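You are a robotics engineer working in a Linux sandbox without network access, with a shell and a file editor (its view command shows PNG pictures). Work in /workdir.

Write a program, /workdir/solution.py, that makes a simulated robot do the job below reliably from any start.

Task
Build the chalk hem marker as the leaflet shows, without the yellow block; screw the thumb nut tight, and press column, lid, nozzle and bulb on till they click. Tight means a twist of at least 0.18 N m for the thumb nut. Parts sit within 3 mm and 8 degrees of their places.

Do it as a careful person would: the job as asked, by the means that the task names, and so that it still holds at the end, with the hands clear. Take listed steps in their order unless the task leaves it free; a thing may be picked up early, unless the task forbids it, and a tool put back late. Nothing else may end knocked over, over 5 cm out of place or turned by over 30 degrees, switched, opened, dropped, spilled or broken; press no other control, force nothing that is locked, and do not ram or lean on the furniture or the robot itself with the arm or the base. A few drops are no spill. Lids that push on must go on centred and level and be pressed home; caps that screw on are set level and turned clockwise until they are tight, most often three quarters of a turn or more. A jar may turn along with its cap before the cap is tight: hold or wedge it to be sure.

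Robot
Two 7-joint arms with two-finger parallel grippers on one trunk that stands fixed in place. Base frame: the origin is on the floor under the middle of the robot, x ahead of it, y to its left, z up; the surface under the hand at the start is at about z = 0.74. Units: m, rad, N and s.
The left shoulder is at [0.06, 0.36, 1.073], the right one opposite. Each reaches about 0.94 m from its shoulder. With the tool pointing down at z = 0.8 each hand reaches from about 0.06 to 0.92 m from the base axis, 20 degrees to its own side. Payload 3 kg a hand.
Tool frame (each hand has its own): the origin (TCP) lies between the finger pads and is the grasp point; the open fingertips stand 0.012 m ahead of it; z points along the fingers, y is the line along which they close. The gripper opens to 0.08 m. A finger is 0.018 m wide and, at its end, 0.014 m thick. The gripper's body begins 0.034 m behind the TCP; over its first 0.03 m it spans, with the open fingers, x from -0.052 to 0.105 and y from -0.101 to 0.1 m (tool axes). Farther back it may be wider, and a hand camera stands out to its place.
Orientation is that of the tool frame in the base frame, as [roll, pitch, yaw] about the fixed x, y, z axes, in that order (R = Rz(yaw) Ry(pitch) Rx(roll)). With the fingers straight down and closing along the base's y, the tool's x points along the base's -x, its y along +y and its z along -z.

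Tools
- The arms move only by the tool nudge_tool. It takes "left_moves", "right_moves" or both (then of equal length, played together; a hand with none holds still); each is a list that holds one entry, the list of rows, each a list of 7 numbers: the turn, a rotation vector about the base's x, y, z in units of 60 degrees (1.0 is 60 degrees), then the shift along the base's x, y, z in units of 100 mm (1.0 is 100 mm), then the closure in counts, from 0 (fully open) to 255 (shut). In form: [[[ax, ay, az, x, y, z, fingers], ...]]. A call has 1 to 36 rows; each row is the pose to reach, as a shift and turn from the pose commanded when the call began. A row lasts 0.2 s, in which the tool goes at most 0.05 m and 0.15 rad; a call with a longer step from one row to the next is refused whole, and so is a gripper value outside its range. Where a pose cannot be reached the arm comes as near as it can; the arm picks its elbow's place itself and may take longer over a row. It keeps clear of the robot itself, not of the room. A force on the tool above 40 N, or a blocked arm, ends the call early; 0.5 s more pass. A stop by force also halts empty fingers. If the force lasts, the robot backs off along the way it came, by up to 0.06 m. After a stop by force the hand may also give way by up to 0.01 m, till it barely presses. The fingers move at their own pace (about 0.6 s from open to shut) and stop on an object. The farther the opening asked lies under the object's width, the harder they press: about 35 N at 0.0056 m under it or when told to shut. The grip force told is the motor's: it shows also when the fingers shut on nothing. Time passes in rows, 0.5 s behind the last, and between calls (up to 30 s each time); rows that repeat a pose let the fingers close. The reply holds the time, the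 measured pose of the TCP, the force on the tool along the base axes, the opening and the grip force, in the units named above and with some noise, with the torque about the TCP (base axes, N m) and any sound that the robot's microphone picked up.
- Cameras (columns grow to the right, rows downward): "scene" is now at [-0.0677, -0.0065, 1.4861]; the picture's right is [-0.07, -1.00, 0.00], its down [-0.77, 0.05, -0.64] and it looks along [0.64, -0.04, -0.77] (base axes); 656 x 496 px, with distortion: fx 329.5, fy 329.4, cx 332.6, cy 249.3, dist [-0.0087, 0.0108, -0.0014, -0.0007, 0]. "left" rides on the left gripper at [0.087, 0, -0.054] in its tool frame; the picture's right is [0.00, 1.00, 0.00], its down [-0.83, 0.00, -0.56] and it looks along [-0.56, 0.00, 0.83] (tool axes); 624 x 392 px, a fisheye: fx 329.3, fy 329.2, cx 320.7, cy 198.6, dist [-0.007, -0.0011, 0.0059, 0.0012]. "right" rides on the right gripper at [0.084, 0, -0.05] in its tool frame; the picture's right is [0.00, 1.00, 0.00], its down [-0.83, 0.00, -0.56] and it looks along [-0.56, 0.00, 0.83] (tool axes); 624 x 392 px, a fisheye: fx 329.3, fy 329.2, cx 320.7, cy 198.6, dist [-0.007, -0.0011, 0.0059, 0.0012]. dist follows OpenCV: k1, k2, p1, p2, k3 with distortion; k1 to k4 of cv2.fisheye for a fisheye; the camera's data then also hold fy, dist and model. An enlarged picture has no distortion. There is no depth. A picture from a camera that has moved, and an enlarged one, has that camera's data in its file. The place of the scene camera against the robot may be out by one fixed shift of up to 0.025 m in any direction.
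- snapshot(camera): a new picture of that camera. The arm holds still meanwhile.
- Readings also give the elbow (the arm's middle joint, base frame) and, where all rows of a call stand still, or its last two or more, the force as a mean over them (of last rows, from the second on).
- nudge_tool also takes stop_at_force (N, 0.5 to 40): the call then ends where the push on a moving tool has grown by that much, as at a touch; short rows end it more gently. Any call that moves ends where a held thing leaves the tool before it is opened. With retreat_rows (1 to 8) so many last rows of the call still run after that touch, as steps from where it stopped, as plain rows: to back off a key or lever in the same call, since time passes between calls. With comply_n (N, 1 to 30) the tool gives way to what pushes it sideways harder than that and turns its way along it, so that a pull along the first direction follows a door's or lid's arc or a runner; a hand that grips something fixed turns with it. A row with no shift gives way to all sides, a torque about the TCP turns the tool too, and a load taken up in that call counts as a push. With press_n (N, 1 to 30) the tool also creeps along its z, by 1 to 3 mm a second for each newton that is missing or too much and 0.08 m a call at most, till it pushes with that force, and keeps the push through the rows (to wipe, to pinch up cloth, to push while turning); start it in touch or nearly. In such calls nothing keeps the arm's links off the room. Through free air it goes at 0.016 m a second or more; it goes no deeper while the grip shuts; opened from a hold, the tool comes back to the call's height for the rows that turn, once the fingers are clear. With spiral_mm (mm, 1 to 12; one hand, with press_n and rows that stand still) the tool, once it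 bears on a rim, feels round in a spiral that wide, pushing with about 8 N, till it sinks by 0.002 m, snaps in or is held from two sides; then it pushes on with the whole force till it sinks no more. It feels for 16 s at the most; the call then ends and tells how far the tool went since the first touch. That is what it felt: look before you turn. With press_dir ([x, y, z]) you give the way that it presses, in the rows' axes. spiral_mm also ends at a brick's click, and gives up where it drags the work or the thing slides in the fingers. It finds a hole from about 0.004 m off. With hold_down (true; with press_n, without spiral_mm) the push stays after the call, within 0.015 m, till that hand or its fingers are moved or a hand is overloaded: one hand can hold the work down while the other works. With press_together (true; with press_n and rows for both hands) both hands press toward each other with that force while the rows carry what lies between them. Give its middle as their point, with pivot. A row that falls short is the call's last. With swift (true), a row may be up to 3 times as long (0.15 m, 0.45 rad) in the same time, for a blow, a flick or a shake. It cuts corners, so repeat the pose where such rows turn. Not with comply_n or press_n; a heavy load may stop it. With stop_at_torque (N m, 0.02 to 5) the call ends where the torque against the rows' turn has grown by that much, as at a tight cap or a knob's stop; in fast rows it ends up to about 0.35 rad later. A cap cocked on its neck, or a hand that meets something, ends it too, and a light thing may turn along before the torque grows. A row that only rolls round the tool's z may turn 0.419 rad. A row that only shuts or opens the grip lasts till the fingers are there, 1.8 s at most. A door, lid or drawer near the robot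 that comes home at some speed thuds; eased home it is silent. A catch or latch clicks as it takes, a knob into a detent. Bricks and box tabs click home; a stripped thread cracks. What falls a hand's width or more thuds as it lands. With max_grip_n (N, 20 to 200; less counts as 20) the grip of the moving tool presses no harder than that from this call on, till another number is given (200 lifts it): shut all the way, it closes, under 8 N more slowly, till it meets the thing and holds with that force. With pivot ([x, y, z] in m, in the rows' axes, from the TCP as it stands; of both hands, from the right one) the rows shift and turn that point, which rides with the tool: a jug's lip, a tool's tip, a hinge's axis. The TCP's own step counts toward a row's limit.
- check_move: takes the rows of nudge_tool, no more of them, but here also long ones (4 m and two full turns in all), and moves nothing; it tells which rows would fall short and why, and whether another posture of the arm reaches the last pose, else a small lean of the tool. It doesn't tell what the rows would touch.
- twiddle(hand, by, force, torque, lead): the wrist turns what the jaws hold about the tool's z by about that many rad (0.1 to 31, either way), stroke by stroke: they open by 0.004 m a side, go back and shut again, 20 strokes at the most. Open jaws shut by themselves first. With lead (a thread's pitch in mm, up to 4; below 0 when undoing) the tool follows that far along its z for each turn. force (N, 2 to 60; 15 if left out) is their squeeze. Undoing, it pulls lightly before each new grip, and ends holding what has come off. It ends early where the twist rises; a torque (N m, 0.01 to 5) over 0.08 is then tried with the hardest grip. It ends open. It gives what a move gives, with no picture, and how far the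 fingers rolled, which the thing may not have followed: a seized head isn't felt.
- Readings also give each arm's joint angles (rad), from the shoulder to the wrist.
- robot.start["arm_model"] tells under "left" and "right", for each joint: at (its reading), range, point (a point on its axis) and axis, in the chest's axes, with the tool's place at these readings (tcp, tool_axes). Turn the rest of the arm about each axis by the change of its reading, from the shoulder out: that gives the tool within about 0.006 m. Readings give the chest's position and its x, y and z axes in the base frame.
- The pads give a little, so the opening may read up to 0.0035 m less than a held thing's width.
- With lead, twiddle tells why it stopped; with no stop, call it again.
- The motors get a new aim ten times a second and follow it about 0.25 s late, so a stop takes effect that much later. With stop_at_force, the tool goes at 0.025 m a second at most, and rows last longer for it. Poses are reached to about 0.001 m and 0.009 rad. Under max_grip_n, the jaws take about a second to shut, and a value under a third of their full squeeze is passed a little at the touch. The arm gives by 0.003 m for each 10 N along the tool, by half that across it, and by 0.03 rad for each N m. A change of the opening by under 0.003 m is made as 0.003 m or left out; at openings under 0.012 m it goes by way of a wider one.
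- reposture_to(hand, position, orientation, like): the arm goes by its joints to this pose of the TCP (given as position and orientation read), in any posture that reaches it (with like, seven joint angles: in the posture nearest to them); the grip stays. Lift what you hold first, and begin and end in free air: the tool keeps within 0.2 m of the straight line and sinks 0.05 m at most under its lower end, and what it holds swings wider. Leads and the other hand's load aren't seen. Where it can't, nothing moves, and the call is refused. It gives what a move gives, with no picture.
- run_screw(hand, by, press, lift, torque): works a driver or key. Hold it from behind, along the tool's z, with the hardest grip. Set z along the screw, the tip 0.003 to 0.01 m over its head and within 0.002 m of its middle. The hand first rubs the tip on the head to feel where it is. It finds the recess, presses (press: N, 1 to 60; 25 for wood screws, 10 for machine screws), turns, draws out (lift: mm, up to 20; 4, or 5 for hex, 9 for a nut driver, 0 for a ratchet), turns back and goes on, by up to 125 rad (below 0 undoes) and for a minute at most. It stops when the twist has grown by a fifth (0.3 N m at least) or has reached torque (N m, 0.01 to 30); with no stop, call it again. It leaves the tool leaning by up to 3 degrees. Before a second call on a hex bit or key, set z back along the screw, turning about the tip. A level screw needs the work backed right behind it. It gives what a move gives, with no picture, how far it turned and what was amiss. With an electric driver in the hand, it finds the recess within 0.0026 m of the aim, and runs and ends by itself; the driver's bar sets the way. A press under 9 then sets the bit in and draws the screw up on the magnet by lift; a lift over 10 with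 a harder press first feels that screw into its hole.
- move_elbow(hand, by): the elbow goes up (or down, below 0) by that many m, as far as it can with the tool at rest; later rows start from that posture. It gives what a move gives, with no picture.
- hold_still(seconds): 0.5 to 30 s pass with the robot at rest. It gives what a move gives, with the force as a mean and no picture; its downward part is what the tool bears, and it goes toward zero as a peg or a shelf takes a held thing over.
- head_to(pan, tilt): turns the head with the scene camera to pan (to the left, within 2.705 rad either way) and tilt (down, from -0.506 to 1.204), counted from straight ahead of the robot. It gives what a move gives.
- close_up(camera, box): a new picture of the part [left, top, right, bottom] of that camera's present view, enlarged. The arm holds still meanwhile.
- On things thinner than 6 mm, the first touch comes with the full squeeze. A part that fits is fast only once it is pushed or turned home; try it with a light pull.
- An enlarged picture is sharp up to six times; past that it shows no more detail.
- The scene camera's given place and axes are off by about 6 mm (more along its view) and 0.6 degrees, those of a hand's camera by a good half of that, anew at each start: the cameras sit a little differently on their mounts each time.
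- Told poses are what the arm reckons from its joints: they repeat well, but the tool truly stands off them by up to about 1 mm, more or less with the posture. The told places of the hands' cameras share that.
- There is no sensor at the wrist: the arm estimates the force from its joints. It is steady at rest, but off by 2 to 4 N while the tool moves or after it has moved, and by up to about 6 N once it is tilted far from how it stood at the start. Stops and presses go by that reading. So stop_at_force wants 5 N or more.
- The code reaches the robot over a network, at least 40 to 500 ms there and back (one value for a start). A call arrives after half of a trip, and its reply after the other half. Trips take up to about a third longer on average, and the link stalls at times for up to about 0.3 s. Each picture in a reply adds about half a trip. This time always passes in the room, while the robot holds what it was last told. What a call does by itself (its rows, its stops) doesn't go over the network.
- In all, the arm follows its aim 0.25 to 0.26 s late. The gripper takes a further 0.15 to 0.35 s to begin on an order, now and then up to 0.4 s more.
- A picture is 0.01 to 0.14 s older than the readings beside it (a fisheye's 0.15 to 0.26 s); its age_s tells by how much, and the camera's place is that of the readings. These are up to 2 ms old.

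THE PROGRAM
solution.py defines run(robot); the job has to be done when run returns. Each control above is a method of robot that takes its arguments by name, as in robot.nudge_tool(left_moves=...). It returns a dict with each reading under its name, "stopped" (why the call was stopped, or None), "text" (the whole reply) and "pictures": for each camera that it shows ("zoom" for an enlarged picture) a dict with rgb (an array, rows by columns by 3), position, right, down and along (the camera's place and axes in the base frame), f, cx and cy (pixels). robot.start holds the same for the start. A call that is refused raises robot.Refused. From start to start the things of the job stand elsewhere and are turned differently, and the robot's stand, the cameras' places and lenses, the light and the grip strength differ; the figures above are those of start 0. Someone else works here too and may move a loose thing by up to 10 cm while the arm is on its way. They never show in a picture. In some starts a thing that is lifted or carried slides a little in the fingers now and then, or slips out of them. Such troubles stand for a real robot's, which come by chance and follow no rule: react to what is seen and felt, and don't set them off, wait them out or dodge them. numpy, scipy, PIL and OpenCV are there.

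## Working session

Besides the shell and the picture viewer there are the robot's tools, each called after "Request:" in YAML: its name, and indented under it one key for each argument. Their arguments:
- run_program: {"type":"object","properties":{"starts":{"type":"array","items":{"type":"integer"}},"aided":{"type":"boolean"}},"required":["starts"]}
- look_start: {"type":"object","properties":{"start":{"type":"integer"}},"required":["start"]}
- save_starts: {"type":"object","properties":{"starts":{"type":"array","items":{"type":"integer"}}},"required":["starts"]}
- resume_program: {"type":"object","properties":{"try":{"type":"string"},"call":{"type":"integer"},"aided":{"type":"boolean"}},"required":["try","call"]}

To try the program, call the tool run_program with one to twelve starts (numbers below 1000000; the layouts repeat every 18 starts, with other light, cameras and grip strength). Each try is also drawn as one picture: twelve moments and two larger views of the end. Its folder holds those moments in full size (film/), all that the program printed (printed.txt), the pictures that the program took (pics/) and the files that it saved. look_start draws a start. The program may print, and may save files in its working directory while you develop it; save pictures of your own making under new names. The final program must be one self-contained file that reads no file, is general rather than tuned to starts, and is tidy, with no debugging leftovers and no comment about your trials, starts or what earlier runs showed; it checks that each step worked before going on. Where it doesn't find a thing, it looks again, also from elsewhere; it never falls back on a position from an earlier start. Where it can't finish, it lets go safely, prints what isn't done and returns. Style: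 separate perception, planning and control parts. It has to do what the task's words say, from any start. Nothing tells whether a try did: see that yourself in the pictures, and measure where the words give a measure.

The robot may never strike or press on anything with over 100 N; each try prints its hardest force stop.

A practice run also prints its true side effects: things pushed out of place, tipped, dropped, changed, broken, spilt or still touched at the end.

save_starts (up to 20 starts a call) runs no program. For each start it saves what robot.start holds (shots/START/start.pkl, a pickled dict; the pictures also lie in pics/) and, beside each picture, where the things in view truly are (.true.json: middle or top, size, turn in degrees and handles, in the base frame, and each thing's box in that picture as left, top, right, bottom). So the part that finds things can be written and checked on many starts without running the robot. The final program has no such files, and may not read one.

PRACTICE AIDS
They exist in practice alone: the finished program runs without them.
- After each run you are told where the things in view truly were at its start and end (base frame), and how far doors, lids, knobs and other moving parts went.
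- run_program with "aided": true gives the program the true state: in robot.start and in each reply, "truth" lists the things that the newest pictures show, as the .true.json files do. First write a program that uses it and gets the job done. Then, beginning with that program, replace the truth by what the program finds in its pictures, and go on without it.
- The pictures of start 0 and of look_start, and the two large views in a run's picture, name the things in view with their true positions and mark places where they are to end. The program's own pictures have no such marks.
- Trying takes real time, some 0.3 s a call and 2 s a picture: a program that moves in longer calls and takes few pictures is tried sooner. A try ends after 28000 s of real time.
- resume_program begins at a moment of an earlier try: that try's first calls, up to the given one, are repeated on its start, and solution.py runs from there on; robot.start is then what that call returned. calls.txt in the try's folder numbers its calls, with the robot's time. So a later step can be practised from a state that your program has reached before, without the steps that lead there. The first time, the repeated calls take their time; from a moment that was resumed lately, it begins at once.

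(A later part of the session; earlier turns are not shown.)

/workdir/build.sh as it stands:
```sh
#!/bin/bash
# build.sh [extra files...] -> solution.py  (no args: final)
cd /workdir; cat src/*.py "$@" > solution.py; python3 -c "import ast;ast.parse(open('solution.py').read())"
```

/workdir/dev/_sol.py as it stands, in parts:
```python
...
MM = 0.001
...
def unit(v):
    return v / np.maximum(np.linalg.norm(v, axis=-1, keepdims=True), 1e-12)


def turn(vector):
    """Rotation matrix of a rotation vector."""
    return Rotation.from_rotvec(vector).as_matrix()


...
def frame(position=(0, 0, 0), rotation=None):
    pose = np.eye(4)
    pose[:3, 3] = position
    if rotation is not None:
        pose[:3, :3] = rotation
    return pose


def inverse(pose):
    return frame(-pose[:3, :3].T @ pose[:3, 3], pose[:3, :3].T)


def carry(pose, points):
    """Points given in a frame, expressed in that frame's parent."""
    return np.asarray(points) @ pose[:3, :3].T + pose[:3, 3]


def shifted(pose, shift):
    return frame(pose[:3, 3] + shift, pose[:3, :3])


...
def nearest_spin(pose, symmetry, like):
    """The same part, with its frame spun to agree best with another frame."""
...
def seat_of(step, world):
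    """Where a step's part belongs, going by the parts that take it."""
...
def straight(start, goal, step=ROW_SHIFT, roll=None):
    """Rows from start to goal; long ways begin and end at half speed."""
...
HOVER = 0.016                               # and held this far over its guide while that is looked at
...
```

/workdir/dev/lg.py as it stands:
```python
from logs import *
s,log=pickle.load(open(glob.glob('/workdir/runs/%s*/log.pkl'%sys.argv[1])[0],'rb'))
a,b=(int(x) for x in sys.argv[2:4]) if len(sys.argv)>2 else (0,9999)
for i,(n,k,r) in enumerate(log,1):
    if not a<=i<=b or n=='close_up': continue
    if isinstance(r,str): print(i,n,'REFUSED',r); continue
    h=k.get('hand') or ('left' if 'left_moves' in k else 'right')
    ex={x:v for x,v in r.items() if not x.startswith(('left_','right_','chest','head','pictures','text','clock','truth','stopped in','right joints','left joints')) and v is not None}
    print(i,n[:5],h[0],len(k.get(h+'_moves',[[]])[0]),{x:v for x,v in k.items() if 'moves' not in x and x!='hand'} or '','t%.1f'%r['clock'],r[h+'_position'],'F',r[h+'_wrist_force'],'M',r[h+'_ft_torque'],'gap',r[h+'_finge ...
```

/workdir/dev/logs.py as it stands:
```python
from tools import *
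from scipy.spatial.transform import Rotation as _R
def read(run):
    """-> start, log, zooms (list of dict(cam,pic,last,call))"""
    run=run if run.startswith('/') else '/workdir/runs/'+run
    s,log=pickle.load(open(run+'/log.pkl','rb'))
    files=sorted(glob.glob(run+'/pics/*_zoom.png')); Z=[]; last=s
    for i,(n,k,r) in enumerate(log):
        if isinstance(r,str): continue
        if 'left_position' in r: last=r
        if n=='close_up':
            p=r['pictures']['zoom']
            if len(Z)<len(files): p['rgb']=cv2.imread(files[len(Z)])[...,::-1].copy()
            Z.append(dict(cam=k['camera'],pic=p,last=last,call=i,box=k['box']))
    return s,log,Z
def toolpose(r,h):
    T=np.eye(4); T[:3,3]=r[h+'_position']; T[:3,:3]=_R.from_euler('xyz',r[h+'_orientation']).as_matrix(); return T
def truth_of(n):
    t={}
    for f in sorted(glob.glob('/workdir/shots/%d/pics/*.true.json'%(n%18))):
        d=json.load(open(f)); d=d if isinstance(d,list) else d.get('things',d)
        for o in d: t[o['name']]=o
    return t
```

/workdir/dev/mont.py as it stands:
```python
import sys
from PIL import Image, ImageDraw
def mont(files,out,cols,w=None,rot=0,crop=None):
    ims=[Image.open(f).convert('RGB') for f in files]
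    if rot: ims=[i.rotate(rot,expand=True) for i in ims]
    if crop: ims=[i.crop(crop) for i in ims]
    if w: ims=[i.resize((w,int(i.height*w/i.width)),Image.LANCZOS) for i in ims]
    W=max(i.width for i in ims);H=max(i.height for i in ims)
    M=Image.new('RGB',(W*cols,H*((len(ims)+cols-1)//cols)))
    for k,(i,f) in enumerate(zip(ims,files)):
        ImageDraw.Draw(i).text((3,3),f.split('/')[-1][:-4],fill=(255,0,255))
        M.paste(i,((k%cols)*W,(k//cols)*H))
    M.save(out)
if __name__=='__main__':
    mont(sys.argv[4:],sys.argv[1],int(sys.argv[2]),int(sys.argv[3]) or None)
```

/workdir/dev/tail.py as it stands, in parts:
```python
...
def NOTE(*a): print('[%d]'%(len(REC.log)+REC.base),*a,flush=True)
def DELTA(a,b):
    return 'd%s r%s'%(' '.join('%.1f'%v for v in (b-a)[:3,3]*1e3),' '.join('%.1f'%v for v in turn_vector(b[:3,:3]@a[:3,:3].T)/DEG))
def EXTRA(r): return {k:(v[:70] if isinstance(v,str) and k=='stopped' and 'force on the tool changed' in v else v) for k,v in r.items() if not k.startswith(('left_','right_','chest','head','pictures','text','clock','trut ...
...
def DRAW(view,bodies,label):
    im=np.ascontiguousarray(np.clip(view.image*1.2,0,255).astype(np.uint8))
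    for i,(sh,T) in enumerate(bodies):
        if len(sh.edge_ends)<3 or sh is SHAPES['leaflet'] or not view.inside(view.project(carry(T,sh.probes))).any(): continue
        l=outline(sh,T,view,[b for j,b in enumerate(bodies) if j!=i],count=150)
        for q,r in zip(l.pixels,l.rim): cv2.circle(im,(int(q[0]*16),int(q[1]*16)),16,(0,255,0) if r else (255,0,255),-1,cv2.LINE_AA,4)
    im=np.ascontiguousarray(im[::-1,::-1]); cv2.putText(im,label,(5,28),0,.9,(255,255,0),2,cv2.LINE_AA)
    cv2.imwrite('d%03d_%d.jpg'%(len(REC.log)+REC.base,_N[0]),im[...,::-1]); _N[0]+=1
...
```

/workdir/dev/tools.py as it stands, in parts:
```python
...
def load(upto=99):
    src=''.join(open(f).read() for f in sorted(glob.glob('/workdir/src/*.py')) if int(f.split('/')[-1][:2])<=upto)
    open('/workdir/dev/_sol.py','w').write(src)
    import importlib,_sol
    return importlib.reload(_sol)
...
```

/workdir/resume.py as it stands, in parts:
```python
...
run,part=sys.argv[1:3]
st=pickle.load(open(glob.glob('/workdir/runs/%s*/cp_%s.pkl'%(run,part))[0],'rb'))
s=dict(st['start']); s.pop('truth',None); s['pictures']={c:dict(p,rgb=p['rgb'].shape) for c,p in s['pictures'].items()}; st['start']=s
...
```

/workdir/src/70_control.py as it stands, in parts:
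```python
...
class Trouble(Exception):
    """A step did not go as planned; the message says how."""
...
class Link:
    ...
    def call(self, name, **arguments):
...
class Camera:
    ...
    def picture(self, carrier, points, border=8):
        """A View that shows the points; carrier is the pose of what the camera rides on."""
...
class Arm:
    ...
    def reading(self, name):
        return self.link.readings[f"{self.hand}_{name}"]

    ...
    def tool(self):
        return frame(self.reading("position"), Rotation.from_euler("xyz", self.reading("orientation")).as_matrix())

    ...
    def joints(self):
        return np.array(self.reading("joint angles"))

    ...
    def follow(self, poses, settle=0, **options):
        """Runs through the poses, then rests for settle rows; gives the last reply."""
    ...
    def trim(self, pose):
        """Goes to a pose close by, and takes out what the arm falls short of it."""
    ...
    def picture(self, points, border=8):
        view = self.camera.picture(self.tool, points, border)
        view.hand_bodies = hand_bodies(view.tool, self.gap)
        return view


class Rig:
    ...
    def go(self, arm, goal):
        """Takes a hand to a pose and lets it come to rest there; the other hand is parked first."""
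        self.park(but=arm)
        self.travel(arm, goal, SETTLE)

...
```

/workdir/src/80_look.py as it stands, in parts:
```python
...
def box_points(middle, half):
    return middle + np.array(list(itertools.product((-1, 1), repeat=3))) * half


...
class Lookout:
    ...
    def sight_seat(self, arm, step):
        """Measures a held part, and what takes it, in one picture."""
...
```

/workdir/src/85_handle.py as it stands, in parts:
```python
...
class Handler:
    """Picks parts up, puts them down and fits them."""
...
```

```bash
cd /workdir; head -42 runs/011_start12/printed.txt | cut -c1-200; ls runs/011_start12; cd dev; python3 lg.py 011_start12 110 121; python3 lg.py 011_start4 59 70
```

```text
left camera: support 0.67 [-1.6  0.3 -1.7]
right camera: support 0.61 [-2.   1.5 10.8]
[21] ===== column t=38
[21] plan column left True 0.4 slant 0 0 tcp [  0.   0. 105.]
[24] inspect column (0.9, array([0. , 0.2, 0.7]), 0.6)
[27] grasp column 0.0136 30.8 [0.0, -1.1, 1.4]
[30] held column 0.89 d0.2 0.6 -1.1 r-0.3 -0.4 -0.2
[30] guide base 0.88 93 d-0.2 0.3 -0.2 r-0.1 0.1 -0.1
[35] trim d-0.2 0.5 0.2 r-0.0 -0.1 -0.1 d0.1 0.1 0.0 r-0.0 0.0 -0.0
[36] down True d0.6 -0.4 4.6 r-0.0 -0.1 -0.1 [0.4, -0.2, 0.9] {'stopped': 'stopped in row 11 (left hand): the force on the tool changed by as muc'}
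[37] press d-0.2 -1.0 3.0 r-0.2 -0.4 -0.1 [-7.6, 5.9, 25.5] {'heard': 'snap'}
[40] seated column 0.73 393 d0.7 0.3 2.6 r-1.1 -0.1 -0.1
[40] ===== blue block t=80
[40] plan blue block left True 1.6 slant 33 32 tcp [ 1.6  0.  28.5]
[42] inspect blue block (0.78, array([ 0. , -0.7,  0.7]), 1.9)
[45] grasp blue block 0.0254 31.0 [0.3, -1.0, 1.5]
[48] held blue block 0.88 d1.1 0.6 -0.7 r-1.5 0.2 -0.3
[48] guide column 0.96 326 d0.1 0.4 1.1 r1.3 0.1 -0.0
[50] trim d-0.1 -0.0 0.3 r0.3 0.1 0.2 d0.0 0.0 0.0 r0.0 0.0 -0.0
[51] down True d0.1 -0.6 89.9 r0.3 0.2 0.2 [0.8, -1.4, 2.6] {'stopped': 'stopped in row 14 (left hand): the force on the tool changed by as muc'}
[54] seated blue block 0.98 163 d0.1 -0.2 -0.6 r0.7 -0.3 -0.5
[54] ===== red block t=112
[54] plan red block left True 1.6 slant 22 22 tcp [ 1.1  0.  18.8]
[56] inspect red block (0.91, array([0. , 0.2, 1.8]), 0.6)
[59] grasp red block 0.0254 30.8 [-0.3, -1.7, 1.2]
[62] held red block 0.92 d0.5 -0.1 -0.3 r0.4 -0.5 -0.3
[62] guide column 0.88 238 d-0.9 -1.1 0.8 r-0.2 -0.2 0.0
[64] trim d-0.0 0.1 0.2 r0.2 0.1 -0.3 d0.0 0.0 0.0 r-0.0 0.0 -0.0
[65] down False d-0.2 0.1 33.5 r0.2 0.1 -0.3 [-0.6, -1.5, 0.5] {}
[68] seated red block 0.98 234 d0.3 0.3 -0.9 r-0.1 0.0 -0.7
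[68] ===== carriage t=144
[68] plan carriage right True 1.2 slant 1 0 tcp [ 0.  0. 31.]
[71] inspect carriage (0.88, array([ 1. , -1.2,  1. ]), 0.9)
[74] grasp carriage 0.0277 31.5 [-3.3, -0.4, 0.0]
[77] held carriage 0.63 d-0.5 0.3 -0.6 r-0.5 0.1 -0.1
[77] guide column 0.92 223 d1.3 0.9 -0.8 r0.2 0.1 0.0
[82] trim d0.3 -0.1 0.2 r-0.3 -0.2 0.4 d0.2 0.0 0.0 r-0.0 -0.0 0.0
[83] down True d-0.6 -0.0 46.8 r-0.3 -0.2 0.4 [-0.8, -0.3, 1.5] {'stopped': 'stopped in row 14 (right hand): the force on the tool changed by as mu'}
[86] seated carriage 0.76 350 d0.4 -0.2 -1.7 r-1.3 -0.4 -0.2
[86] ===== sleeve t=189
[86] plan sleeve left True 0.5 slant 1 0 tcp [ 0.  0. 19.]
[90] inspect sleeve (0.84, array([0.5, 0.1, 0.9]), 1.6)
calls.txt
cp_blue.pkl
cp_carriage.pkl
cp_column.pkl
cp_jar.pkl
cp_lid.pkl
cp_nozzle.pkl
cp_nut.pkl
cp_red.pkl
cp_sieve.pkl
cp_sleeve.pkl
d024_0.jpg
d030_1.jpg
d040_2.jpg
d042_3.jpg
d048_4.jpg
d054_5.jpg
d056_6.jpg
d062_7.jpg
d068_8.jpg
d071_9.jpg
d077_10.jpg
d086_11.jpg
d090_12.jpg
d096_13.jpg
d105_14.jpg
d107_15.jpg
d113_16.jpg
d121_17.jpg
d123_18.jpg
d129_19.jpg
d138_20.jpg
d142_21.jpg
d148_22.jpg
d157_23.jpg
d159_24.jpg
d165_25.jpg
d173_26.jpg
film
film.png
log.pkl
pics
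printed.txt
solution.py
110 nudge l 2  t241.2 [0.5501, 0.2892, 0.7635] F [-0.9, 0.5, 1.4] M [-0.14, -0.33, 0.17] gap 0.0286 31.3  
111 nudge l 3  t242.5 [0.5498, 0.2892, 0.7887] F [0.7, -1.2, -1.1] M [0.07, -0.13, 0.09] gap 0.0286 30.7  
112 nudge l 22  t247.7 [0.5387, -0.0857, 0.9203] F [0.2, -0.4, -0.5] M [-0.03, -0.15, 0.12] gap 0.0286 31.5  
114 nudge l 2  t249.5 [0.5526, -0.0827, 0.9192] F [0.3, -0.7, -0.9] M [0.07, -0.2, 0.12] gap 0.0286 30.7  
115 nudge l 6  t251.4 [0.5528, -0.0831, 0.906] F [-0.5, 0.1, 0.5] M [0.01, -0.27, 0.26] gap 0.0286 30.7  
116 nudge l 5  t253.3 [0.5533, -0.0829, 0.9058] F [-0.5, -0.1, 0.7] M [0.03, -0.26, 0.22] gap 0.0286 30.8  
117 nudge l 11 {'stop_at_force': 8} t255.0 [0.5538, -0.0828, 0.903] F [-0.6, -0.3, 1.8] M [0.12, -0.3, 0.21] gap 0.0286 31.0  {'stopped': "stopped in row 5 (left hand): the force on the tool changed by as much as was asked; the commanded pose now lies on the row's line, as far along as the tool got"}
118 twidd l 0 {'by': 20, 'force': 20, 'torque': 0.25, 'lead': 1.0} t277.1 [0.5551, -0.0835, 0.9009] F [0.5, -0.6, 1.3] M [0.1, 0.07, 0.15] gap 0.0 24.6  {'stopped': 'the grip shut on nothing', 'heard': 'thud', 'fingers rolled': 1.745, 'strokes': 2}
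119 nudge l 2  t278.6 [0.5551, -0.0835, 0.9009] F [0.3, -0.7, 1.2] M [0.09, 0.06, 0.14] gap 0.036 0.0  
120 nudge l 7  t280.8 [0.5548, -0.083, 0.9363] F [0.1, 0.2, 0.2] M [0.03, 0.04, 0.04] gap 0.036 0.1  
60 nudge l 1  t125.4 [0.5643, 0.1668, 0.8065] F [0.8, 1.3, 0.1] M [-0.19, -0.04, -0.08] gap 0.0425 0.1  
61 nudge l 11 {'stop_at_force': 8} t128.4 [0.5649, 0.1673, 0.7667] F [0.3, 0.7, 0.5] M [-0.17, -0.1, 0.08] gap 0.0425 0.1  
62 nudge l 2  t129.9 [0.5649, 0.1673, 0.7667] F [0.3, 0.7, 0.6] M [-0.16, -0.1, 0.08] gap 0.0257 23.8  
63 nudge l 3  t131.2 [0.5649, 0.1672, 0.791] F [0.9, 0.9, 0.0] M [-0.09, 0.08, 0.08] gap 0.0257 23.8  
64 nudge l 19  t134.4 [0.605, -0.0962, 0.9622] F [0.0, 0.7, 0.5] M [-0.18, -0.11, 0.03] gap 0.0 18.4  {'stopped': 'stopped in row 12 (left hand): the held thing left the tool; the commanded pose is now the measured one', 'heard': 'thud'}
```

View /workdir/runs/011_start12/film.png

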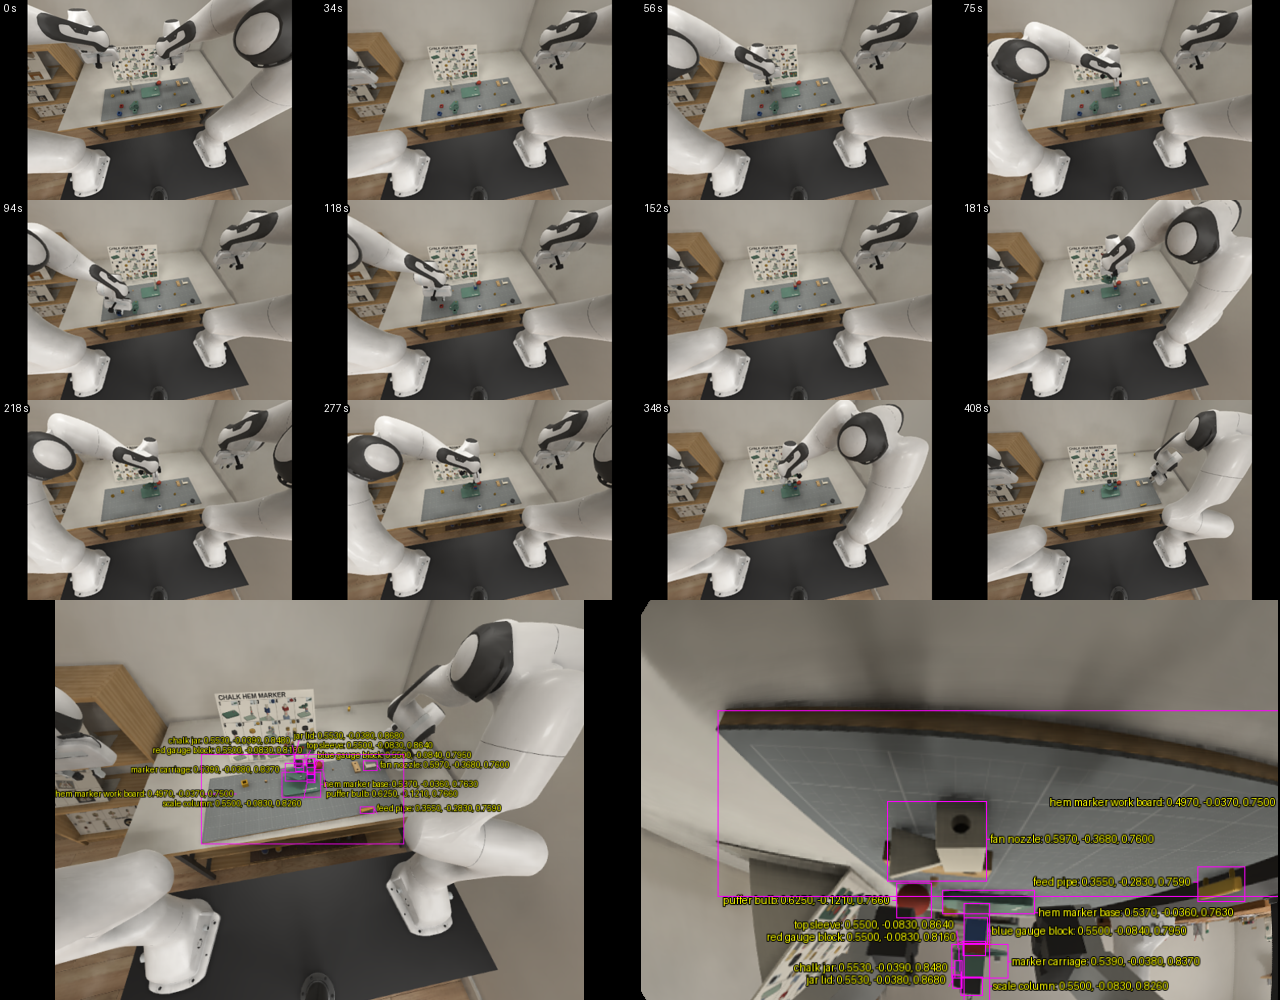

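```bash
cd /workdir/dev; python3 mont.py a.png 3 520 ../runs/011_start1/d030* ../runs/011_start12/d113* ../runs/011_start12/d105* ../runs/011_start16/d07* ../runs/011_start12/d077* ../runs/011_start12/d173*; sed -n 42,52p ../runs/011_start12/printed.txt | cut -c1-200; python3 lg.py 011_start1 27 34; python3 lg.py 011_start12 173 180 j
```

```text
[90] inspect sleeve (0.84, array([0.5, 0.1, 0.9]), 1.6)
[93] grasp sleeve 0.0238 31.4 [0.5, -1.0, 1.2]
[96] held sleeve 0.85 d0.9 0.0 -0.8 r-0.0 1.7 0.2
[96] guide column 0.94 193 d-0.4 0.7 0.1 r-0.2 -0.0 -0.0
[101] trim d0.9 0.3 0.1 r-0.0 -0.2 0.2 d0.3 -0.3 0.0 r-0.0 0.0 0.0
[102] down True d0.7 -0.1 18.6 r-0.0 -0.2 0.2 [-0.1, -0.5, 1.9] {'stopped': 'stopped in row 13 (left hand): the force on the tool changed by as muc'}
[105] seated sleeve 0.87 319 d-0.4 -0.5 -0.1 r-1.4 -0.7 0.7
[105] ===== nut t=230
[105] plan nut left True 1.0 slant 0 0 tcp [ 0.  0. 14.]
[107] inspect nut (0.85, array([0.7, 0.4, 1.4]), 0.7)
[110] grasp nut 0.0286 31.3 [-0.9, 0.5, 1.4]
27 nudge l 2  t55.6 [0.7779, 0.0958, 0.8525] F [0.0, 0.4, 1.9] M [0.26, 0.13, -0.06] gap 0.0137 44.1  
28 nudge l 3  t56.9 [0.7778, 0.096, 0.8768] F [-1.1, -0.3, -0.6] M [0.14, 0.07, -0.04] gap 0.0137 43.9  
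29 nudge l 19  t61.5 [0.7515, -0.0987, 0.8961] F [0.6, 1.8, -0.7] M [-0.21, 0.14, -0.26] gap 0.0137 44.6  
31 nudge l 1  t62.8 [0.7438, -0.0989, 0.8944] F [-0.2, 1.1, -0.3] M [0.09, 0.14, -0.16] gap 0.0137 43.9  
32 nudge l 6  t64.6 [0.7433, -0.0995, 0.8819] F [-1.1, 1.4, 0.7] M [0.12, -0.01, -0.18] gap 0.0137 44.4  
33 nudge l 12 {'stop_at_force': 8} t67.8 [0.7429, -0.0997, 0.8676] F [-1.0, 0.7, 1.3] M [-0.14, -0.18, -0.06] gap 0.0137 44.1  {'stopped': "stopped in row 12 (left hand): the force on the tool changed by as much as was asked; the commanded pose now lies on the row's line, as far along as the tool got"}
34 nudge l 8 {'press_n': 25, 'press_dir': [0, 0, -1]} t70.1 [0.7429, -0.1001, 0.8665] F [-8.7, 7.1, 25.0] M [0.28, 0.29, -0.19] gap 0.0137 44.0  {'heard': 'snap'}
174 nudge r 23  t404.2 [0.5789, -0.4186, 0.803] F [-1.7, 0.4, 0.0] M [-0.14, 0.16, -0.11] gap 0.0336 0.0 [-0.4  0.5  0.2  2.2  0.8  0.8 -2.5] 
175 nudge r 5  t406.0 [0.5789, -0.4186, 0.803] F [-1.5, 0.3, 0.0] M [-0.15, 0.15, -0.1] gap 0.0336 0.0 [-0.4  0.5  0.2  2.2  0.8  0.8 -2.5] 
176 nudge r 5  t407.7 [0.579, -0.4186, 0.803] F [-1.5, 0.3, -0.1] M [-0.16, 0.16, -0.09] gap 0.0336 0.0 [-0.4  0.5  0.2  2.2  0.8  0.8 -2.5] 
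```

View /workdir/dev/a.png

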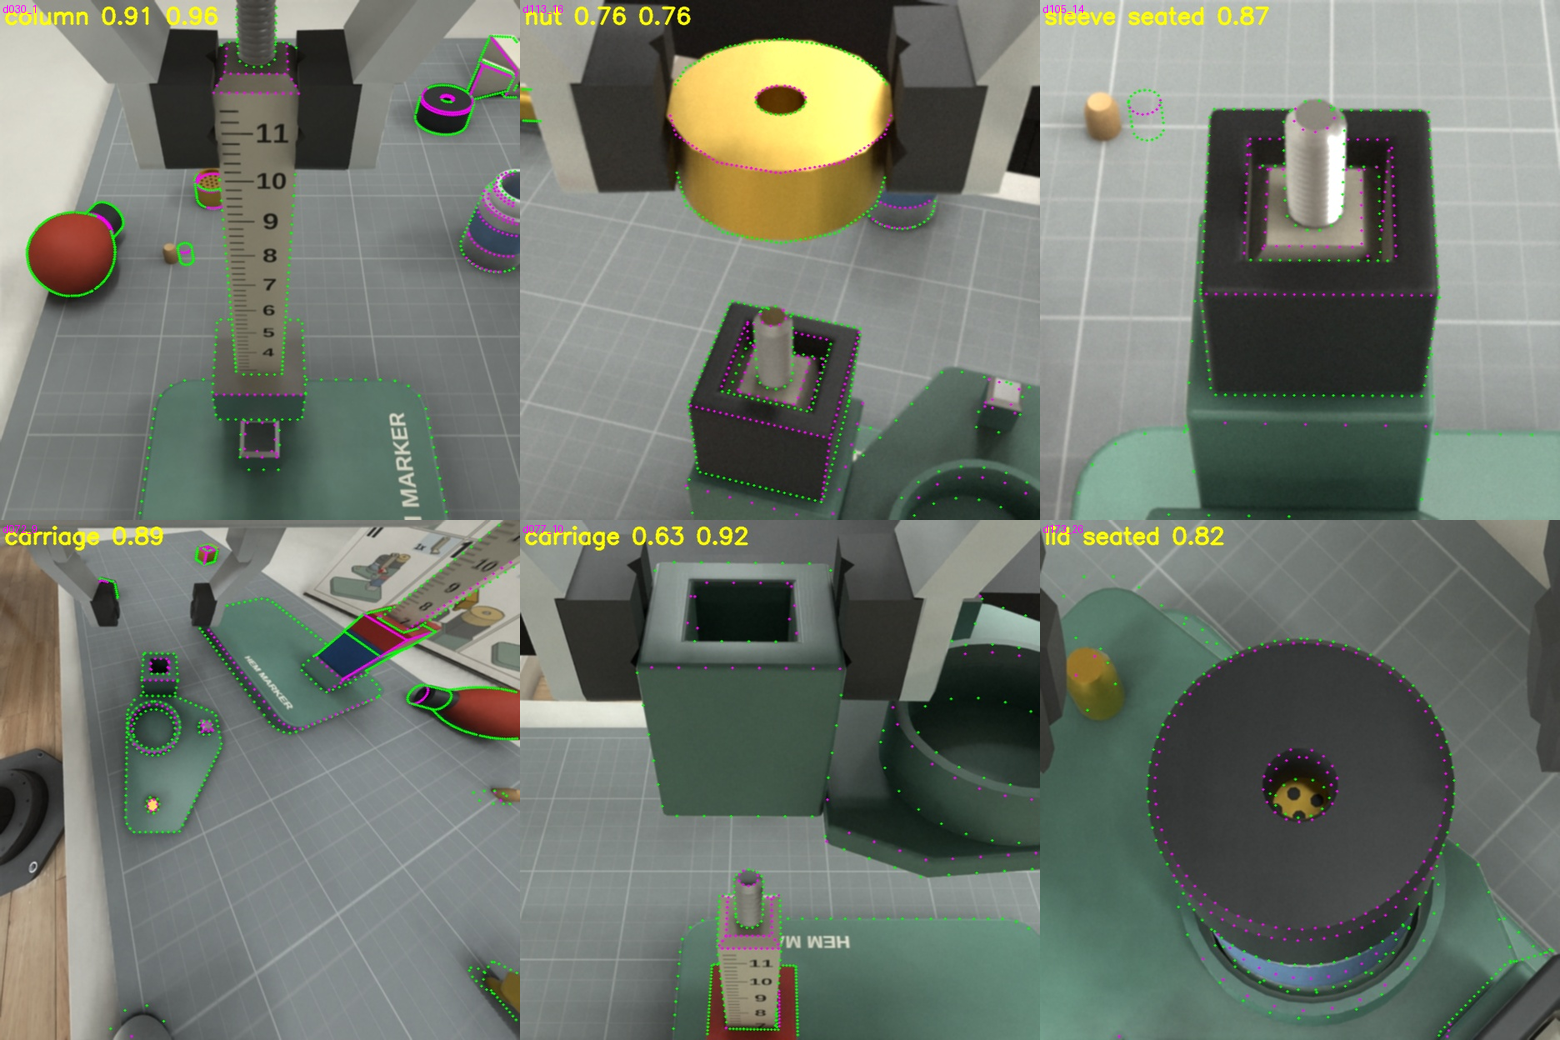

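```bash
cd /workdir; sed -i "s#'/workdir/runs/%s\*/log.pkl'%sys.argv\[1\]#'/workdir/runs/%s/log.pkl'%sys.argv[1]#" dev/lg.py; sed -i "s#runs/%s\*/cp_#runs/%s/cp_#" resume.py
cat > dev/x_nut.py <<'E'
def _fit(self, arm, step, transfer):
    def tool_at(height):
        seat = nearest_spin(seat_of(step, self.world), step.symmetry, transfer.goal)
        return shifted(seat, height * Z) @ inverse(arm.cargo[1])
    def rep(l,r): NOTE(l,DELTA(tool_at(0),arm.tool),'z%.4f'%arm.tool[2,3],'F',arm.reading('wrist_force'),'M',arm.reading('ft_torque'),arm.gap,'q7 %.2f'%arm.joints[6],'t%.0f'%r['clock'],EXTRA(r))
    entry = step.entry * MM
    hover = tool_at(entry + HOVER)
    self.rig.go(arm, shifted(hover, -0.012 * unit(hover[:3, 0] * (1, 1, 0))))
    self.lookout.sight_seat(arm, step)
    arm.follow(straight(arm.aim, tool_at(entry + HOVER), 0.01))
    arm.trim(tool_at(entry + 3 * MM))
    r=arm.follow(straight(arm.aim, shifted(arm.aim,-0.016*Z), 2*MM), 1, stop_at_force=8); rep('down',r)
    r=arm.follow([arm.aim]*5,press_n=8,spiral_mm=2); rep('spiral',r)
    DRAW(arm.picture(carry(arm.tool,box_points((0,0,0.015),0.025))),[],'spiral')
    for k in range(4):
        room=r[arm.hand+" joints allow a turn about the tool's z of"]; a=min(max(room)-0.2,1.5)
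        if a<0.2: break
        r=arm.follow([arm.aim@frame(rotation=turn(t*Z)) for t in np.linspace(0,a,8)[1:]],1,press_n=6); rep('turn %.1f'%a,r)
    DRAW(arm.picture(carry(arm.tool,box_points((0,0,0.015),0.025))),[],'turned')
    for k in range(4):
        r = self.rig.link.call("twiddle", hand=arm.hand, by=12, force=20, torque=0.25, lead=1.0); arm.aim=arm.tool; rep('twiddle',r)
        DRAW(arm.picture(carry(arm.tool,box_points((0,0,0.015),0.025))),[],'twiddled')
        if r['stopped']: break
    raise Trouble('end')
Handler.fit=_fit
E
python3 resume.py 011_start12 nut dev/x_nut.py; cd dev; python3 lg.py 011_start1 27 34; python3 lg.py 011_start12 96 103
```

```text
call 105
27 nudge l 2  t55.1 [0.7349, 0.2036, 0.8535] F [-1.6, 1.4, 1.0] M [-0.04, -0.15, 0.12] gap 0.0137 39.3  
28 nudge l 3  t56.4 [0.7345, 0.2038, 0.8788] F [1.0, 0.2, -1.5] M [0.08, 0.06, 0.11] gap 0.0137 38.9  
29 nudge l 19  t60.9 [0.6917, -0.0053, 0.8971] F [-1.3, 1.7, -0.7] M [-0.17, -0.22, 0.15] gap 0.0137 39.1  
31 nudge l 2  t62.4 [0.6911, 0.0059, 0.8965] F [-0.5, 0.5, -1.3] M [-0.18, -0.22, 0.22] gap 0.0137 39.1  
32 nudge l 6  t64.3 [0.6914, 0.006, 0.8834] F [-1.0, 1.0, -0.5] M [0.02, -0.21, 0.07] gap 0.0137 38.8  
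33 nudge l 12 {'stop_at_force': 8} t65.9 [0.6918, 0.0058, 0.8816] F [0.6, 1.5, 1.7] M [0.01, 0.0, 0.02] gap 0.0137 39.1  {'stopped': "stopped in row 5 (left hand): the force on the tool changed by as much as was asked; the commanded pose now lies on the row's line, as far along as the tool got"}
97 nudge l 2  t216.1 [0.5505, -0.0822, 0.9236] F [0.7, -0.4, -0.2] M [-0.08, -0.25, 0.06] gap 0.0238 31.0  
98 nudge l 6  t218.0 [0.5509, -0.0819, 0.911] F [0.2, -0.3, 1.2] M [-0.14, -0.17, 0.16] gap 0.0238 30.4  
99 nudge l 5  t219.8 [0.5508, -0.0819, 0.911] F [0.3, -0.2, 1.3] M [-0.12, -0.18, 0.16] gap 0.0238 30.7  
100 nudge l 5  t221.5 [0.5507, -0.0828, 0.9111] F [-0.1, -0.1, 1.1] M [-0.12, -0.18, 0.14] gap 0.0238 30.9  
101 nudge l 5  t223.2 [0.5518, -0.082, 0.9111] F [0.2, -0.2, 0.7] M [-0.11, -0.17, 0.1] gap 0.0238 30.9  
102 nudge l 22 {'stop_at_force': 8} t226.6 [0.5516, -0.0824, 0.8916] F [-0.1, -0.5, 1.9] M [0.09, -0.29, 0.19] gap 0.0238 30.7  {'stopped': "stopped in row 13 (left hand): the force on the tool changed by as much as was asked; the commanded pose now lies on the row's line, as far along as the tool got"}
103 nudge l 2  t228.0 [0.5516, -0.0824, 0.8915] F [0.0, -0.7, 1.6] M [0.1, -0.28, 0.2] gap 0.0307 0.1  
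```

Request:
resume_program:
  try: "011_start12"
  call: 105
  aided: true

```text
start 12: the program ran to its end; ended at 437 s after 27 calls; force stops 0; side effects: none; picture: runs/012_start12/film.png
truly, at the start (base frame, m): hem marker base middle [0.537, -0.036, 0.763], turned -88.0 degrees; blue gauge block middle [0.357, 0.218, 0.763], turned 162.0 degrees; red gauge block middle [0.43, 0.209, 0.756], turned -98.0 degrees; marker carriage middle [0.406, 0.11, 0.764], turned 177.0 degrees; top sleeve middle [0.568, 0.161, 0.76], turned -64.0 degrees; chalk jar middle [0.356, -0.09, 0.77], turned -13.0 degrees; chalk sieve middle [0.477, -0.243, 0.755], turned 72.0 degrees; feed pipe middle [0.355, -0.283, 0.759], turned -174.0 degrees; scale column middle [0.582, 0.116, 0.811], turned -88.0 degrees; thumb nut middle [0.549, 0.289, 0.754], turned 107.0 degrees; jar lid middle [0.383, -0.371, 0.756], turned 1.0 degrees; fan nozzle middle [0.597, -0.368, 0.76], turned -176.0 degrees; puffer bulb middle [0.625, -0.12, 0.766], turned 129.0 degrees; yellow gauge block middle [0.579, 0.206, 0.759], turned -78.0 degrees; hem marker work board middle [0.497, -0.037, 0.75], turned -88.0 degrees; hem marker leaflet middle [0.812, 0.065, 0.873], turned -94.0 degrees
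truly, at the end (base frame, m): hem marker base middle [0.537, -0.036, 0.763], turned -88.0 degrees; blue gauge block middle [0.55, -0.083, 0.795], turned 91.0 degrees; red gauge block middle [0.55, -0.083, 0.816], turned -89.0 degrees; marker carriage middle [0.539, -0.038, 0.838], turned -89.0 degrees; top sleeve middle [0.55, -0.084, 0.864], turned -178.0 degrees; chalk jar middle [0.356, -0.09, 0.77], turned -13.0 degrees; chalk sieve middle [0.478, -0.243, 0.755], turned 72.0 degrees; feed pipe middle [0.355, -0.283, 0.759], turned -174.0 degrees; scale column middle [0.55, -0.083, 0.826], turned -178.0 degrees; thumb nut middle [0.55, -0.083, 0.88], turned 76.0 degrees; jar lid middle [0.383, -0.371, 0.756], turned 1.0 degrees; fan nozzle middle [0.597, -0.368, 0.76], turned -176.0 degrees; puffer bulb middle [0.625, -0.121, 0.766], turned 128.0 degrees; hem marker work board middle [0.497, -0.037, 0.75], turned -88.0 degrees; hem marker leaflet middle [0.812, 0.065, 0.873], turned -94.0 degrees; yellow gauge block middle [0.579, 0.206, 0.759], turned -78.0 degrees
[105] ===== nut t=230
[105] plan nut left True 1.0 slant 0 0 tcp [ 0.  0. 14.]
[107] inspect nut (0.62, array([0.9, 0.2, 1.3]), 0.5)
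[110] grasp nut 0.0286 30.9 [-0.8, -0.2, 1.5]
[113] held nut 0.62 d-1.6 0.0 -1.0 r-0.1 0.7 -0.2
[113] guide column 0.84 95 d0.9 -1.1 -0.1 r0.1 0.1 0.0
[119] down d0.4 -0.3 13.0 r-0.1 -0.2 0.2 z0.9026 F [0.7, 0.1, 0.0] M [0.07, -0.11, 0.07] 0.0286 q7 -1.78 t259 {'stopped': 'stopped in row 5 (left hand): the force on the tool changed by as much'}
[120] spiral d-1.9 -0.4 5.8 r-0.1 -0.2 0.2 z0.8954 F [0.2, -0.8, 2.7] M [0.16, -0.13, 0.05] 0.0286 q7 -1.77 t263 {'stopped': 'stopped in row 5 (left hand): it sank and bears again, or is held from two sides; the commanded pose is now the measured one', 'the left tool went since the first touch': [-0.0025, -0.0001, -0.0071]}
[122] turn 1.5 d-3.1 -2.8 5.6 r-1.1 -0.6 -86.0 z0.8952 F [-3.4, -2.6, 8.0] M [0.27, -0.15, -0.04] 0.0286 q7 -3.17 t266 {}
[123] turn 0.3 d-3.7 -2.9 5.6 r-1.5 -0.5 -104.4 z0.8952 F [-3.4, -4.3, 6.2] M [0.14, -0.33, 0.15] 0.0286 q7 -3.47 t268 {}
[125] twiddle d-4.1 -0.5 4.8 r-0.6 -0.5 -72.7 z0.8944 F [-0.3, -1.1, 0.1] M [0.2, -0.04, 0.0] 0.0448 q7 -3.00 t319 {'fingers rolled': 12.008, 'strokes': 5}
[127] twiddle d-3.9 -1.5 4.0 r0.7 -0.5 -40.3 z0.8936 F [1.0, -0.5, 0.5] M [0.11, -0.03, 0.09] 0.0448 q7 -2.48 t371 {'fingers rolled': 12.008, 'strokes': 5}
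[129] twiddle d-3.4 -1.1 3.3 r0.7 -0.6 -8.6 z0.8929 F [-0.2, -0.7, 0.4] M [0.16, -0.26, 0.13] 0.0446 q7 -1.98 t423 {'fingers rolled': 12.008, 'strokes': 5}
[131] twiddle d-3.3 -1.2 3.3 r0.4 -0.8 -17.6 z0.8929 F [0.4, 0.2, 0.5] M [0.0, -0.25, 0.27] 0.0446 q7 -2.13 t437 {'stopped': 'the twist at the wrist rose to the torque asked for', 'fingers rolled': 0.035, 'strokes': 2}
Not done: end.
real 460 s, cpu 3 s
```

```bash
cd /workdir/dev; export OMP_NUM_THREADS=1 OPENBLAS_NUM_THREADS=1; cat > t.py <<'E'
from logs import *
import re
np.set_printoptions(precision=4,suppress=True)
for r in sorted(glob.glob('/workdir/runs/01[01]_*')):
    n=int(r.split('start')[1]); T=truth_of(n)
    for cp in ('column','blue','red','nut'):
        try: st=pickle.load(open(r+'/cp_%s.pkl'%cp,'rb'))
        except: continue
        print(r[-11:],cp,'board z %.4f'%st['board'][2,3],'base',st['poses']['base'][:3,3],'true',T['hem marker base']['middle'],'col',st['poses']['column'][:3,3])
print({k:(v['size'],v['middle'][2]) for k,v in truth_of(0).items()})
E
python3 t.py; cat bundle2.py
```

```text
from logs import *
S=load(30)
from _sol import *
import scipy.sparse as sp
from scipy.sparse.linalg import splu
def dT(x): return frame(x[:3]*1e-3,turn(x[3:]*DEG))
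def bundle(models,objs,views,mounts,reaches,msig=(10,1),vsig=(.35,.05),dsig=1.5,fixed=(),quiet=False):
    """models: name->(fn,params); objs: key->dict(model,T,[sig]); views: dict(v,hand,cam,objs,d,[rigid],[others])"""
    for reach in reaches:
        sh={n:f(p) for n,(f,p) in models.items()}; obs=[]
        for vi,w in enumerate(views):
            v=w['v']; v.tool=w['cam']; v.mount=dT(mounts[w['hand']])@dT(w['d']); w['sup']={}
            for n in w['objs']:
                o=objs[n]; s=sh[o['model']]
                size=v.pixel_size(carry(o['T'],s.middle)); r=max(reach*1e-3/size,3)
                m=Matches(s,o['T'],v,w.get('others',[])+[(sh[objs[k]['model']],objs[k]['T']) for k in w['objs'] if k!=n],r)
                if m.count<8: continue
                e,wt,_,_=m.residuals(o['T'],max(r*.6,1.2)); w['sup'][n]=m.support(o['T'],1.5).mean()
                obs.append((vi,n,m.line,e,wt,max(r*.3,.6)))
        idx={};N=0
        def alloc(k,n):
            nonlocal N; idx[k]=np.arange(N,N+n); N+=n
        for h in mounts: alloc(('m',h),6)
        for vi in range(len(views)): alloc(('v',vi),6)
        for n in objs: alloc(('T',n),6)
        alt={}
        for n,(f,p) in models.items():
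            alloc(('p',n),len(p)); alt[n]=[]
            for k in p:
                q=dict(p); q[k]+=0.002; s2=None if (n,k) in fixed or dsig<.01 else f(q)
                alt[n].append(s2 if s2 is not None and len(s2.edge_ends)==len(sh[n].edge_ends) else None)
        rows=[]
        for vi,n,l,e,wt,s in obs:
            w=views[vi];v=w['v'];o=objs[n];mo=o['model']
            def pix(sh,T,mount):
                v.mount=mount; eye=carry(inverse(T),v.camera[:3,3])
                return np.sum(v.project(carry(T,edge_points(sh,l.index,l.share,eye)[0]))*l.normals,1)
            m0=dT(mounts[w['hand']])@dT(w['d']); p0=pix(sh[mo],o['T'],m0); E=np.eye(6)*1e-3
            Jm=np.array([(pix(sh[mo],o['T'],m0@dT(d))-p0)/1e-3 for d in E]).T
            Jt=np.array([(pix(sh[mo],o['T']@dT(d),m0)-p0)/1e-3 for d in E]).T
            Jp=np.array([0*p0 if s2 is None else (pix(s2,o['T'],m0)-p0)/.002 for s2 in alt[mo]]).reshape(-1,len(p0)).T
            J=np.c_[Jm,Jm,Jt,Jp]; J[np.abs(J)>200]=0; v.mount=m0
            rows.append((np.r_[idx['m',w['hand']],idx['v',vi],idx['T',n],idx['p',mo]],J,e,wt,s))
        P=np.zeros(N);x0=np.zeros(N)
        for h in mounts: P[idx['m',h]]=1/np.repeat(msig,3)**2; x0[idx['m',h]]=mounts[h] if msig[0]>1 else 0
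        for vi,w in enumerate(views): P[idx['v',vi]]=1e8 if w.get('rigid') else 1/np.repeat(vsig,3)**2; x0[idx['v',vi]]=w['d']
        for n,o in objs.items(): P[idx['T',n]]=1/np.array(o.get('sig',[3]*6))**2
        for n in models: P[idx['p',n]]=1/dsig**2
        x=np.zeros(N)
        for it in range(6):
            H=np.diag(P); g=-P*x0
            for I,J,e,wt,s in rows:
                r=e-J@x[I]; W=wt/(1+(r/(s*(3 if it<2 else 1.5)))**2)/(3*s)**2
                H[np.ix_(I,I)]+=(J.T*W)@J; g[I]+=(J.T*W)@e
            x=np.linalg.solve(H,g)
        for h in mounts: mounts[h]=mounts[h]+x[idx['m',h]]
        for vi,w in enumerate(views): w['d']=w['d']+x[idx['v',vi]]; w['v'].mount=dT(mounts[w['hand']])@dT(w['d'])
        for n,o in objs.items(): o['T']=o['T']@dT(x[idx['T',n]])
        for n,(f,p) in models.items():
            for k,d in zip(list(p),x[idx['p',n]]): p[k]+=d
    sd=np.sqrt(np.diag(np.linalg.inv(H)))
    if not quiet:
        for n,(f,p) in models.items(): print(n,' '.join('%s=%.2f%s'%(k,v,'?' if s>.25 else '') for (k,v),s in zip(p.items(),sd[idx['p',n]])))
    return {h:sd[idx['m',h]] for h in mounts}Traceback (most recent call last):
  File "/workdir/dev/t.py", line 9, in <module>
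    print(r[-11:],cp,'board z %.4f'%st['board'][2,3],'base',st['poses']['base'][:3,3],'true',T['hem marker base']['middle'],'col',st['poses']['column'][:3,3])
                                                                                             ~~~~~~~~~~~~~~~~~~~~^^^^^^^^^^
KeyError: 'middle'
```

```bash
cd /workdir/dev; export OMP_NUM_THREADS=1 OPENBLAS_NUM_THREADS=1; python3 -c "
from logs import *
print(truth_of(0)['hem marker base'])
for k,v in truth_of(0).items(): print(k,{a:b for a,b in v.items() if a not in ('name','box')})"
```

```text
{'name': 'hem marker base', 'centre': [0.588, -0.028, 0.763], 'size': [0.16, 0.11, 0.028], 'yaw': -90.0, 'tilt': 0, 'foot_top_z': [0.749, 0.777], 'box': [297, 222, 354, 255]}
hem marker base {'centre': [0.588, -0.028, 0.763], 'size': [0.16, 0.11, 0.028], 'yaw': -90.0, 'tilt': 0, 'foot_top_z': [0.749, 0.777]}
blue gauge block {'centre': [0.426, 0.265, 0.763], 'size': [0.026, 0.026, 0.028], 'yaw': -176.0, 'tilt': 0, 'foot_top_z': [0.749, 0.777]}
red gauge block {'centre': [0.635, 0.377, 0.754], 'size': [0.026, 0.026, 0.014], 'yaw': -15.0, 'tilt': 29, 'foot_top_z': [0.74, 0.768]}
marker carriage {'centre': [0.436, -0.014, 0.764], 'size': [0.12, 0.075, 0.03], 'yaw': -43.0, 'tilt': 0, 'foot_top_z': [0.749, 0.779]}
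top sleeve {'centre': [0.685, 0.12, 0.76], 'size': [0.024, 0.024, 0.022], 'yaw': -51.0, 'tilt': 0, 'foot_top_z': [0.749, 0.771]}
chalk jar {'centre': [0.408, -0.127, 0.77], 'size': [0.032, 0.032, 0.042], 'yaw': -161.0, 'tilt': 0, 'foot_top_z': [0.749, 0.791]}
chalk sieve {'centre': [0.588, -0.304, 0.755], 'size': [0.02, 0.02, 0.013], 'yaw': -50.0, 'tilt': 0, 'foot_top_z': [0.749, 0.762]}
feed pipe {'centre': [0.403, -0.281, 0.759], 'size': [0.012, 0.054, 0.02], 'yaw': 5.0, 'tilt': 0, 'foot_top_z': [0.749, 0.769]}
scale column {'centre': [0.638, 0.122, 0.811], 'size': [0.028, 0.028, 0.125], 'yaw': -90.0, 'tilt': 0, 'foot_top_z': [0.749, 0.874]}
thumb nut {'centre': [0.523, 0.216, 0.754], 'size': [0.03, 0.03, 0.011], 'yaw': 164.0, 'tilt': 0, 'foot_top_z': [0.749, 0.76]}
jar lid {'centre': [0.422, -0.385, 0.756], 'size': [0.034, 0.034, 0.015], 'yaw': 82.0, 'tilt': 0, 'foot_top_z': [0.749, 0.764]}
fan nozzle {'centre': [0.672, -0.379, 0.76], 'size': [0.026, 0.045, 0.049], 'yaw': 112.0, 'tilt': 90, 'foot_top_z': [0.745, 0.775]}
puffer bulb {'centre': [0.693, -0.125, 0.766], 'size': [0.038, 0.038, 0.056], 'yaw': 142.0, 'tilt': 78, 'foot_top_z': [0.737, 0.795]}
yellow gauge block {'centre': [0.638, 0.212, 0.759], 'size': [0.026, 0.026, 0.02], 'yaw': -80.0, 'tilt': 0, 'foot_top_z': [0.749, 0.769]}
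hem marker work board {'centre': [0.548, -0.028, 0.75], 'size': [0.8, 0.32, 0.021], 'yaw': -90.0, 'tilt': 0, 'foot_top_z': [0.74, 0.761]}
hem marker leaflet {'centre': [0.853, 0.059, 0.873], 'size': [0.42, 0.193, 0.265], 'yaw': -85.0, 'tilt': 0, 'foot_top_z': [0.74, 1.005]}
```

```bash
cd /workdir/dev; export OMP_NUM_THREADS=1 OPENBLAS_NUM_THREADS=1; sed -i "s/\['middle'\]/['centre']/g; /^print({k/d" t.py; python3 t.py
```

```text
/010_start0 column board z 0.7480 base [ 0.589  -0.0284  0.748 ] true [0.588, -0.028, 0.763] col [0.6379 0.1215 0.7481]
/010_start4 column board z 0.7490 base [ 0.583  -0.0501  0.749 ] true [0.583, -0.05, 0.763] col [0.6353 0.0988 0.7491]
/010_start4 blue board z 0.7490 base [ 0.5831 -0.0506  0.7492] true [0.583, -0.05, 0.763] col [ 0.5942 -0.0988  0.7647]
/011_start1 column board z 0.7484 base [0.6812 0.0552 0.7484] true [0.682, 0.056, 0.763] col [0.7344 0.2037 0.7485]
011_start12 column board z 0.7479 base [ 0.5367 -0.0358  0.7479] true [0.537, -0.036, 0.763] col [0.5813 0.1152 0.748 ]
011_start12 blue board z 0.7479 base [ 0.5365 -0.0356  0.7477] true [0.537, -0.036, 0.763] col [ 0.5507 -0.0829  0.7637]
011_start12 red board z 0.7479 base [ 0.5366 -0.0352  0.7477] true [0.537, -0.036, 0.763] col [ 0.5508 -0.0825  0.7647]
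011_start12 nut board z 0.7479 base [ 0.5367 -0.0347  0.7477] true [0.537, -0.036, 0.763] col [ 0.5509 -0.082   0.7648]
011_start16 column board z 0.7473 base [ 0.7287 -0.0508  0.7473] true [0.729, -0.052, 0.763] col [0.7781 0.0998 0.7473]
011_start16 blue board z 0.7473 base [ 0.7292 -0.0516  0.7476] true [0.729, -0.052, 0.763] col [ 0.7413 -0.0996  0.7621]
011_start16 red board z 0.7473 base [ 0.7284 -0.0515  0.7476] true [0.729, -0.052, 0.763] col [ 0.7405 -0.0994  0.763 ]
/011_start4 column board z 0.7488 base [ 0.583  -0.0499  0.7488] true [0.583, -0.05, 0.763] col [0.6354 0.099  0.7489]
/011_start4 blue board z 0.7488 base [ 0.5835 -0.0509  0.7491] true [0.583, -0.05, 0.763] col [ 0.5945 -0.0986  0.7646]
/011_start4 red board z 0.7488 base [ 0.5827 -0.0507  0.7491] true [0.583, -0.05, 0.763] col [ 0.5936 -0.0985  0.7647]
```

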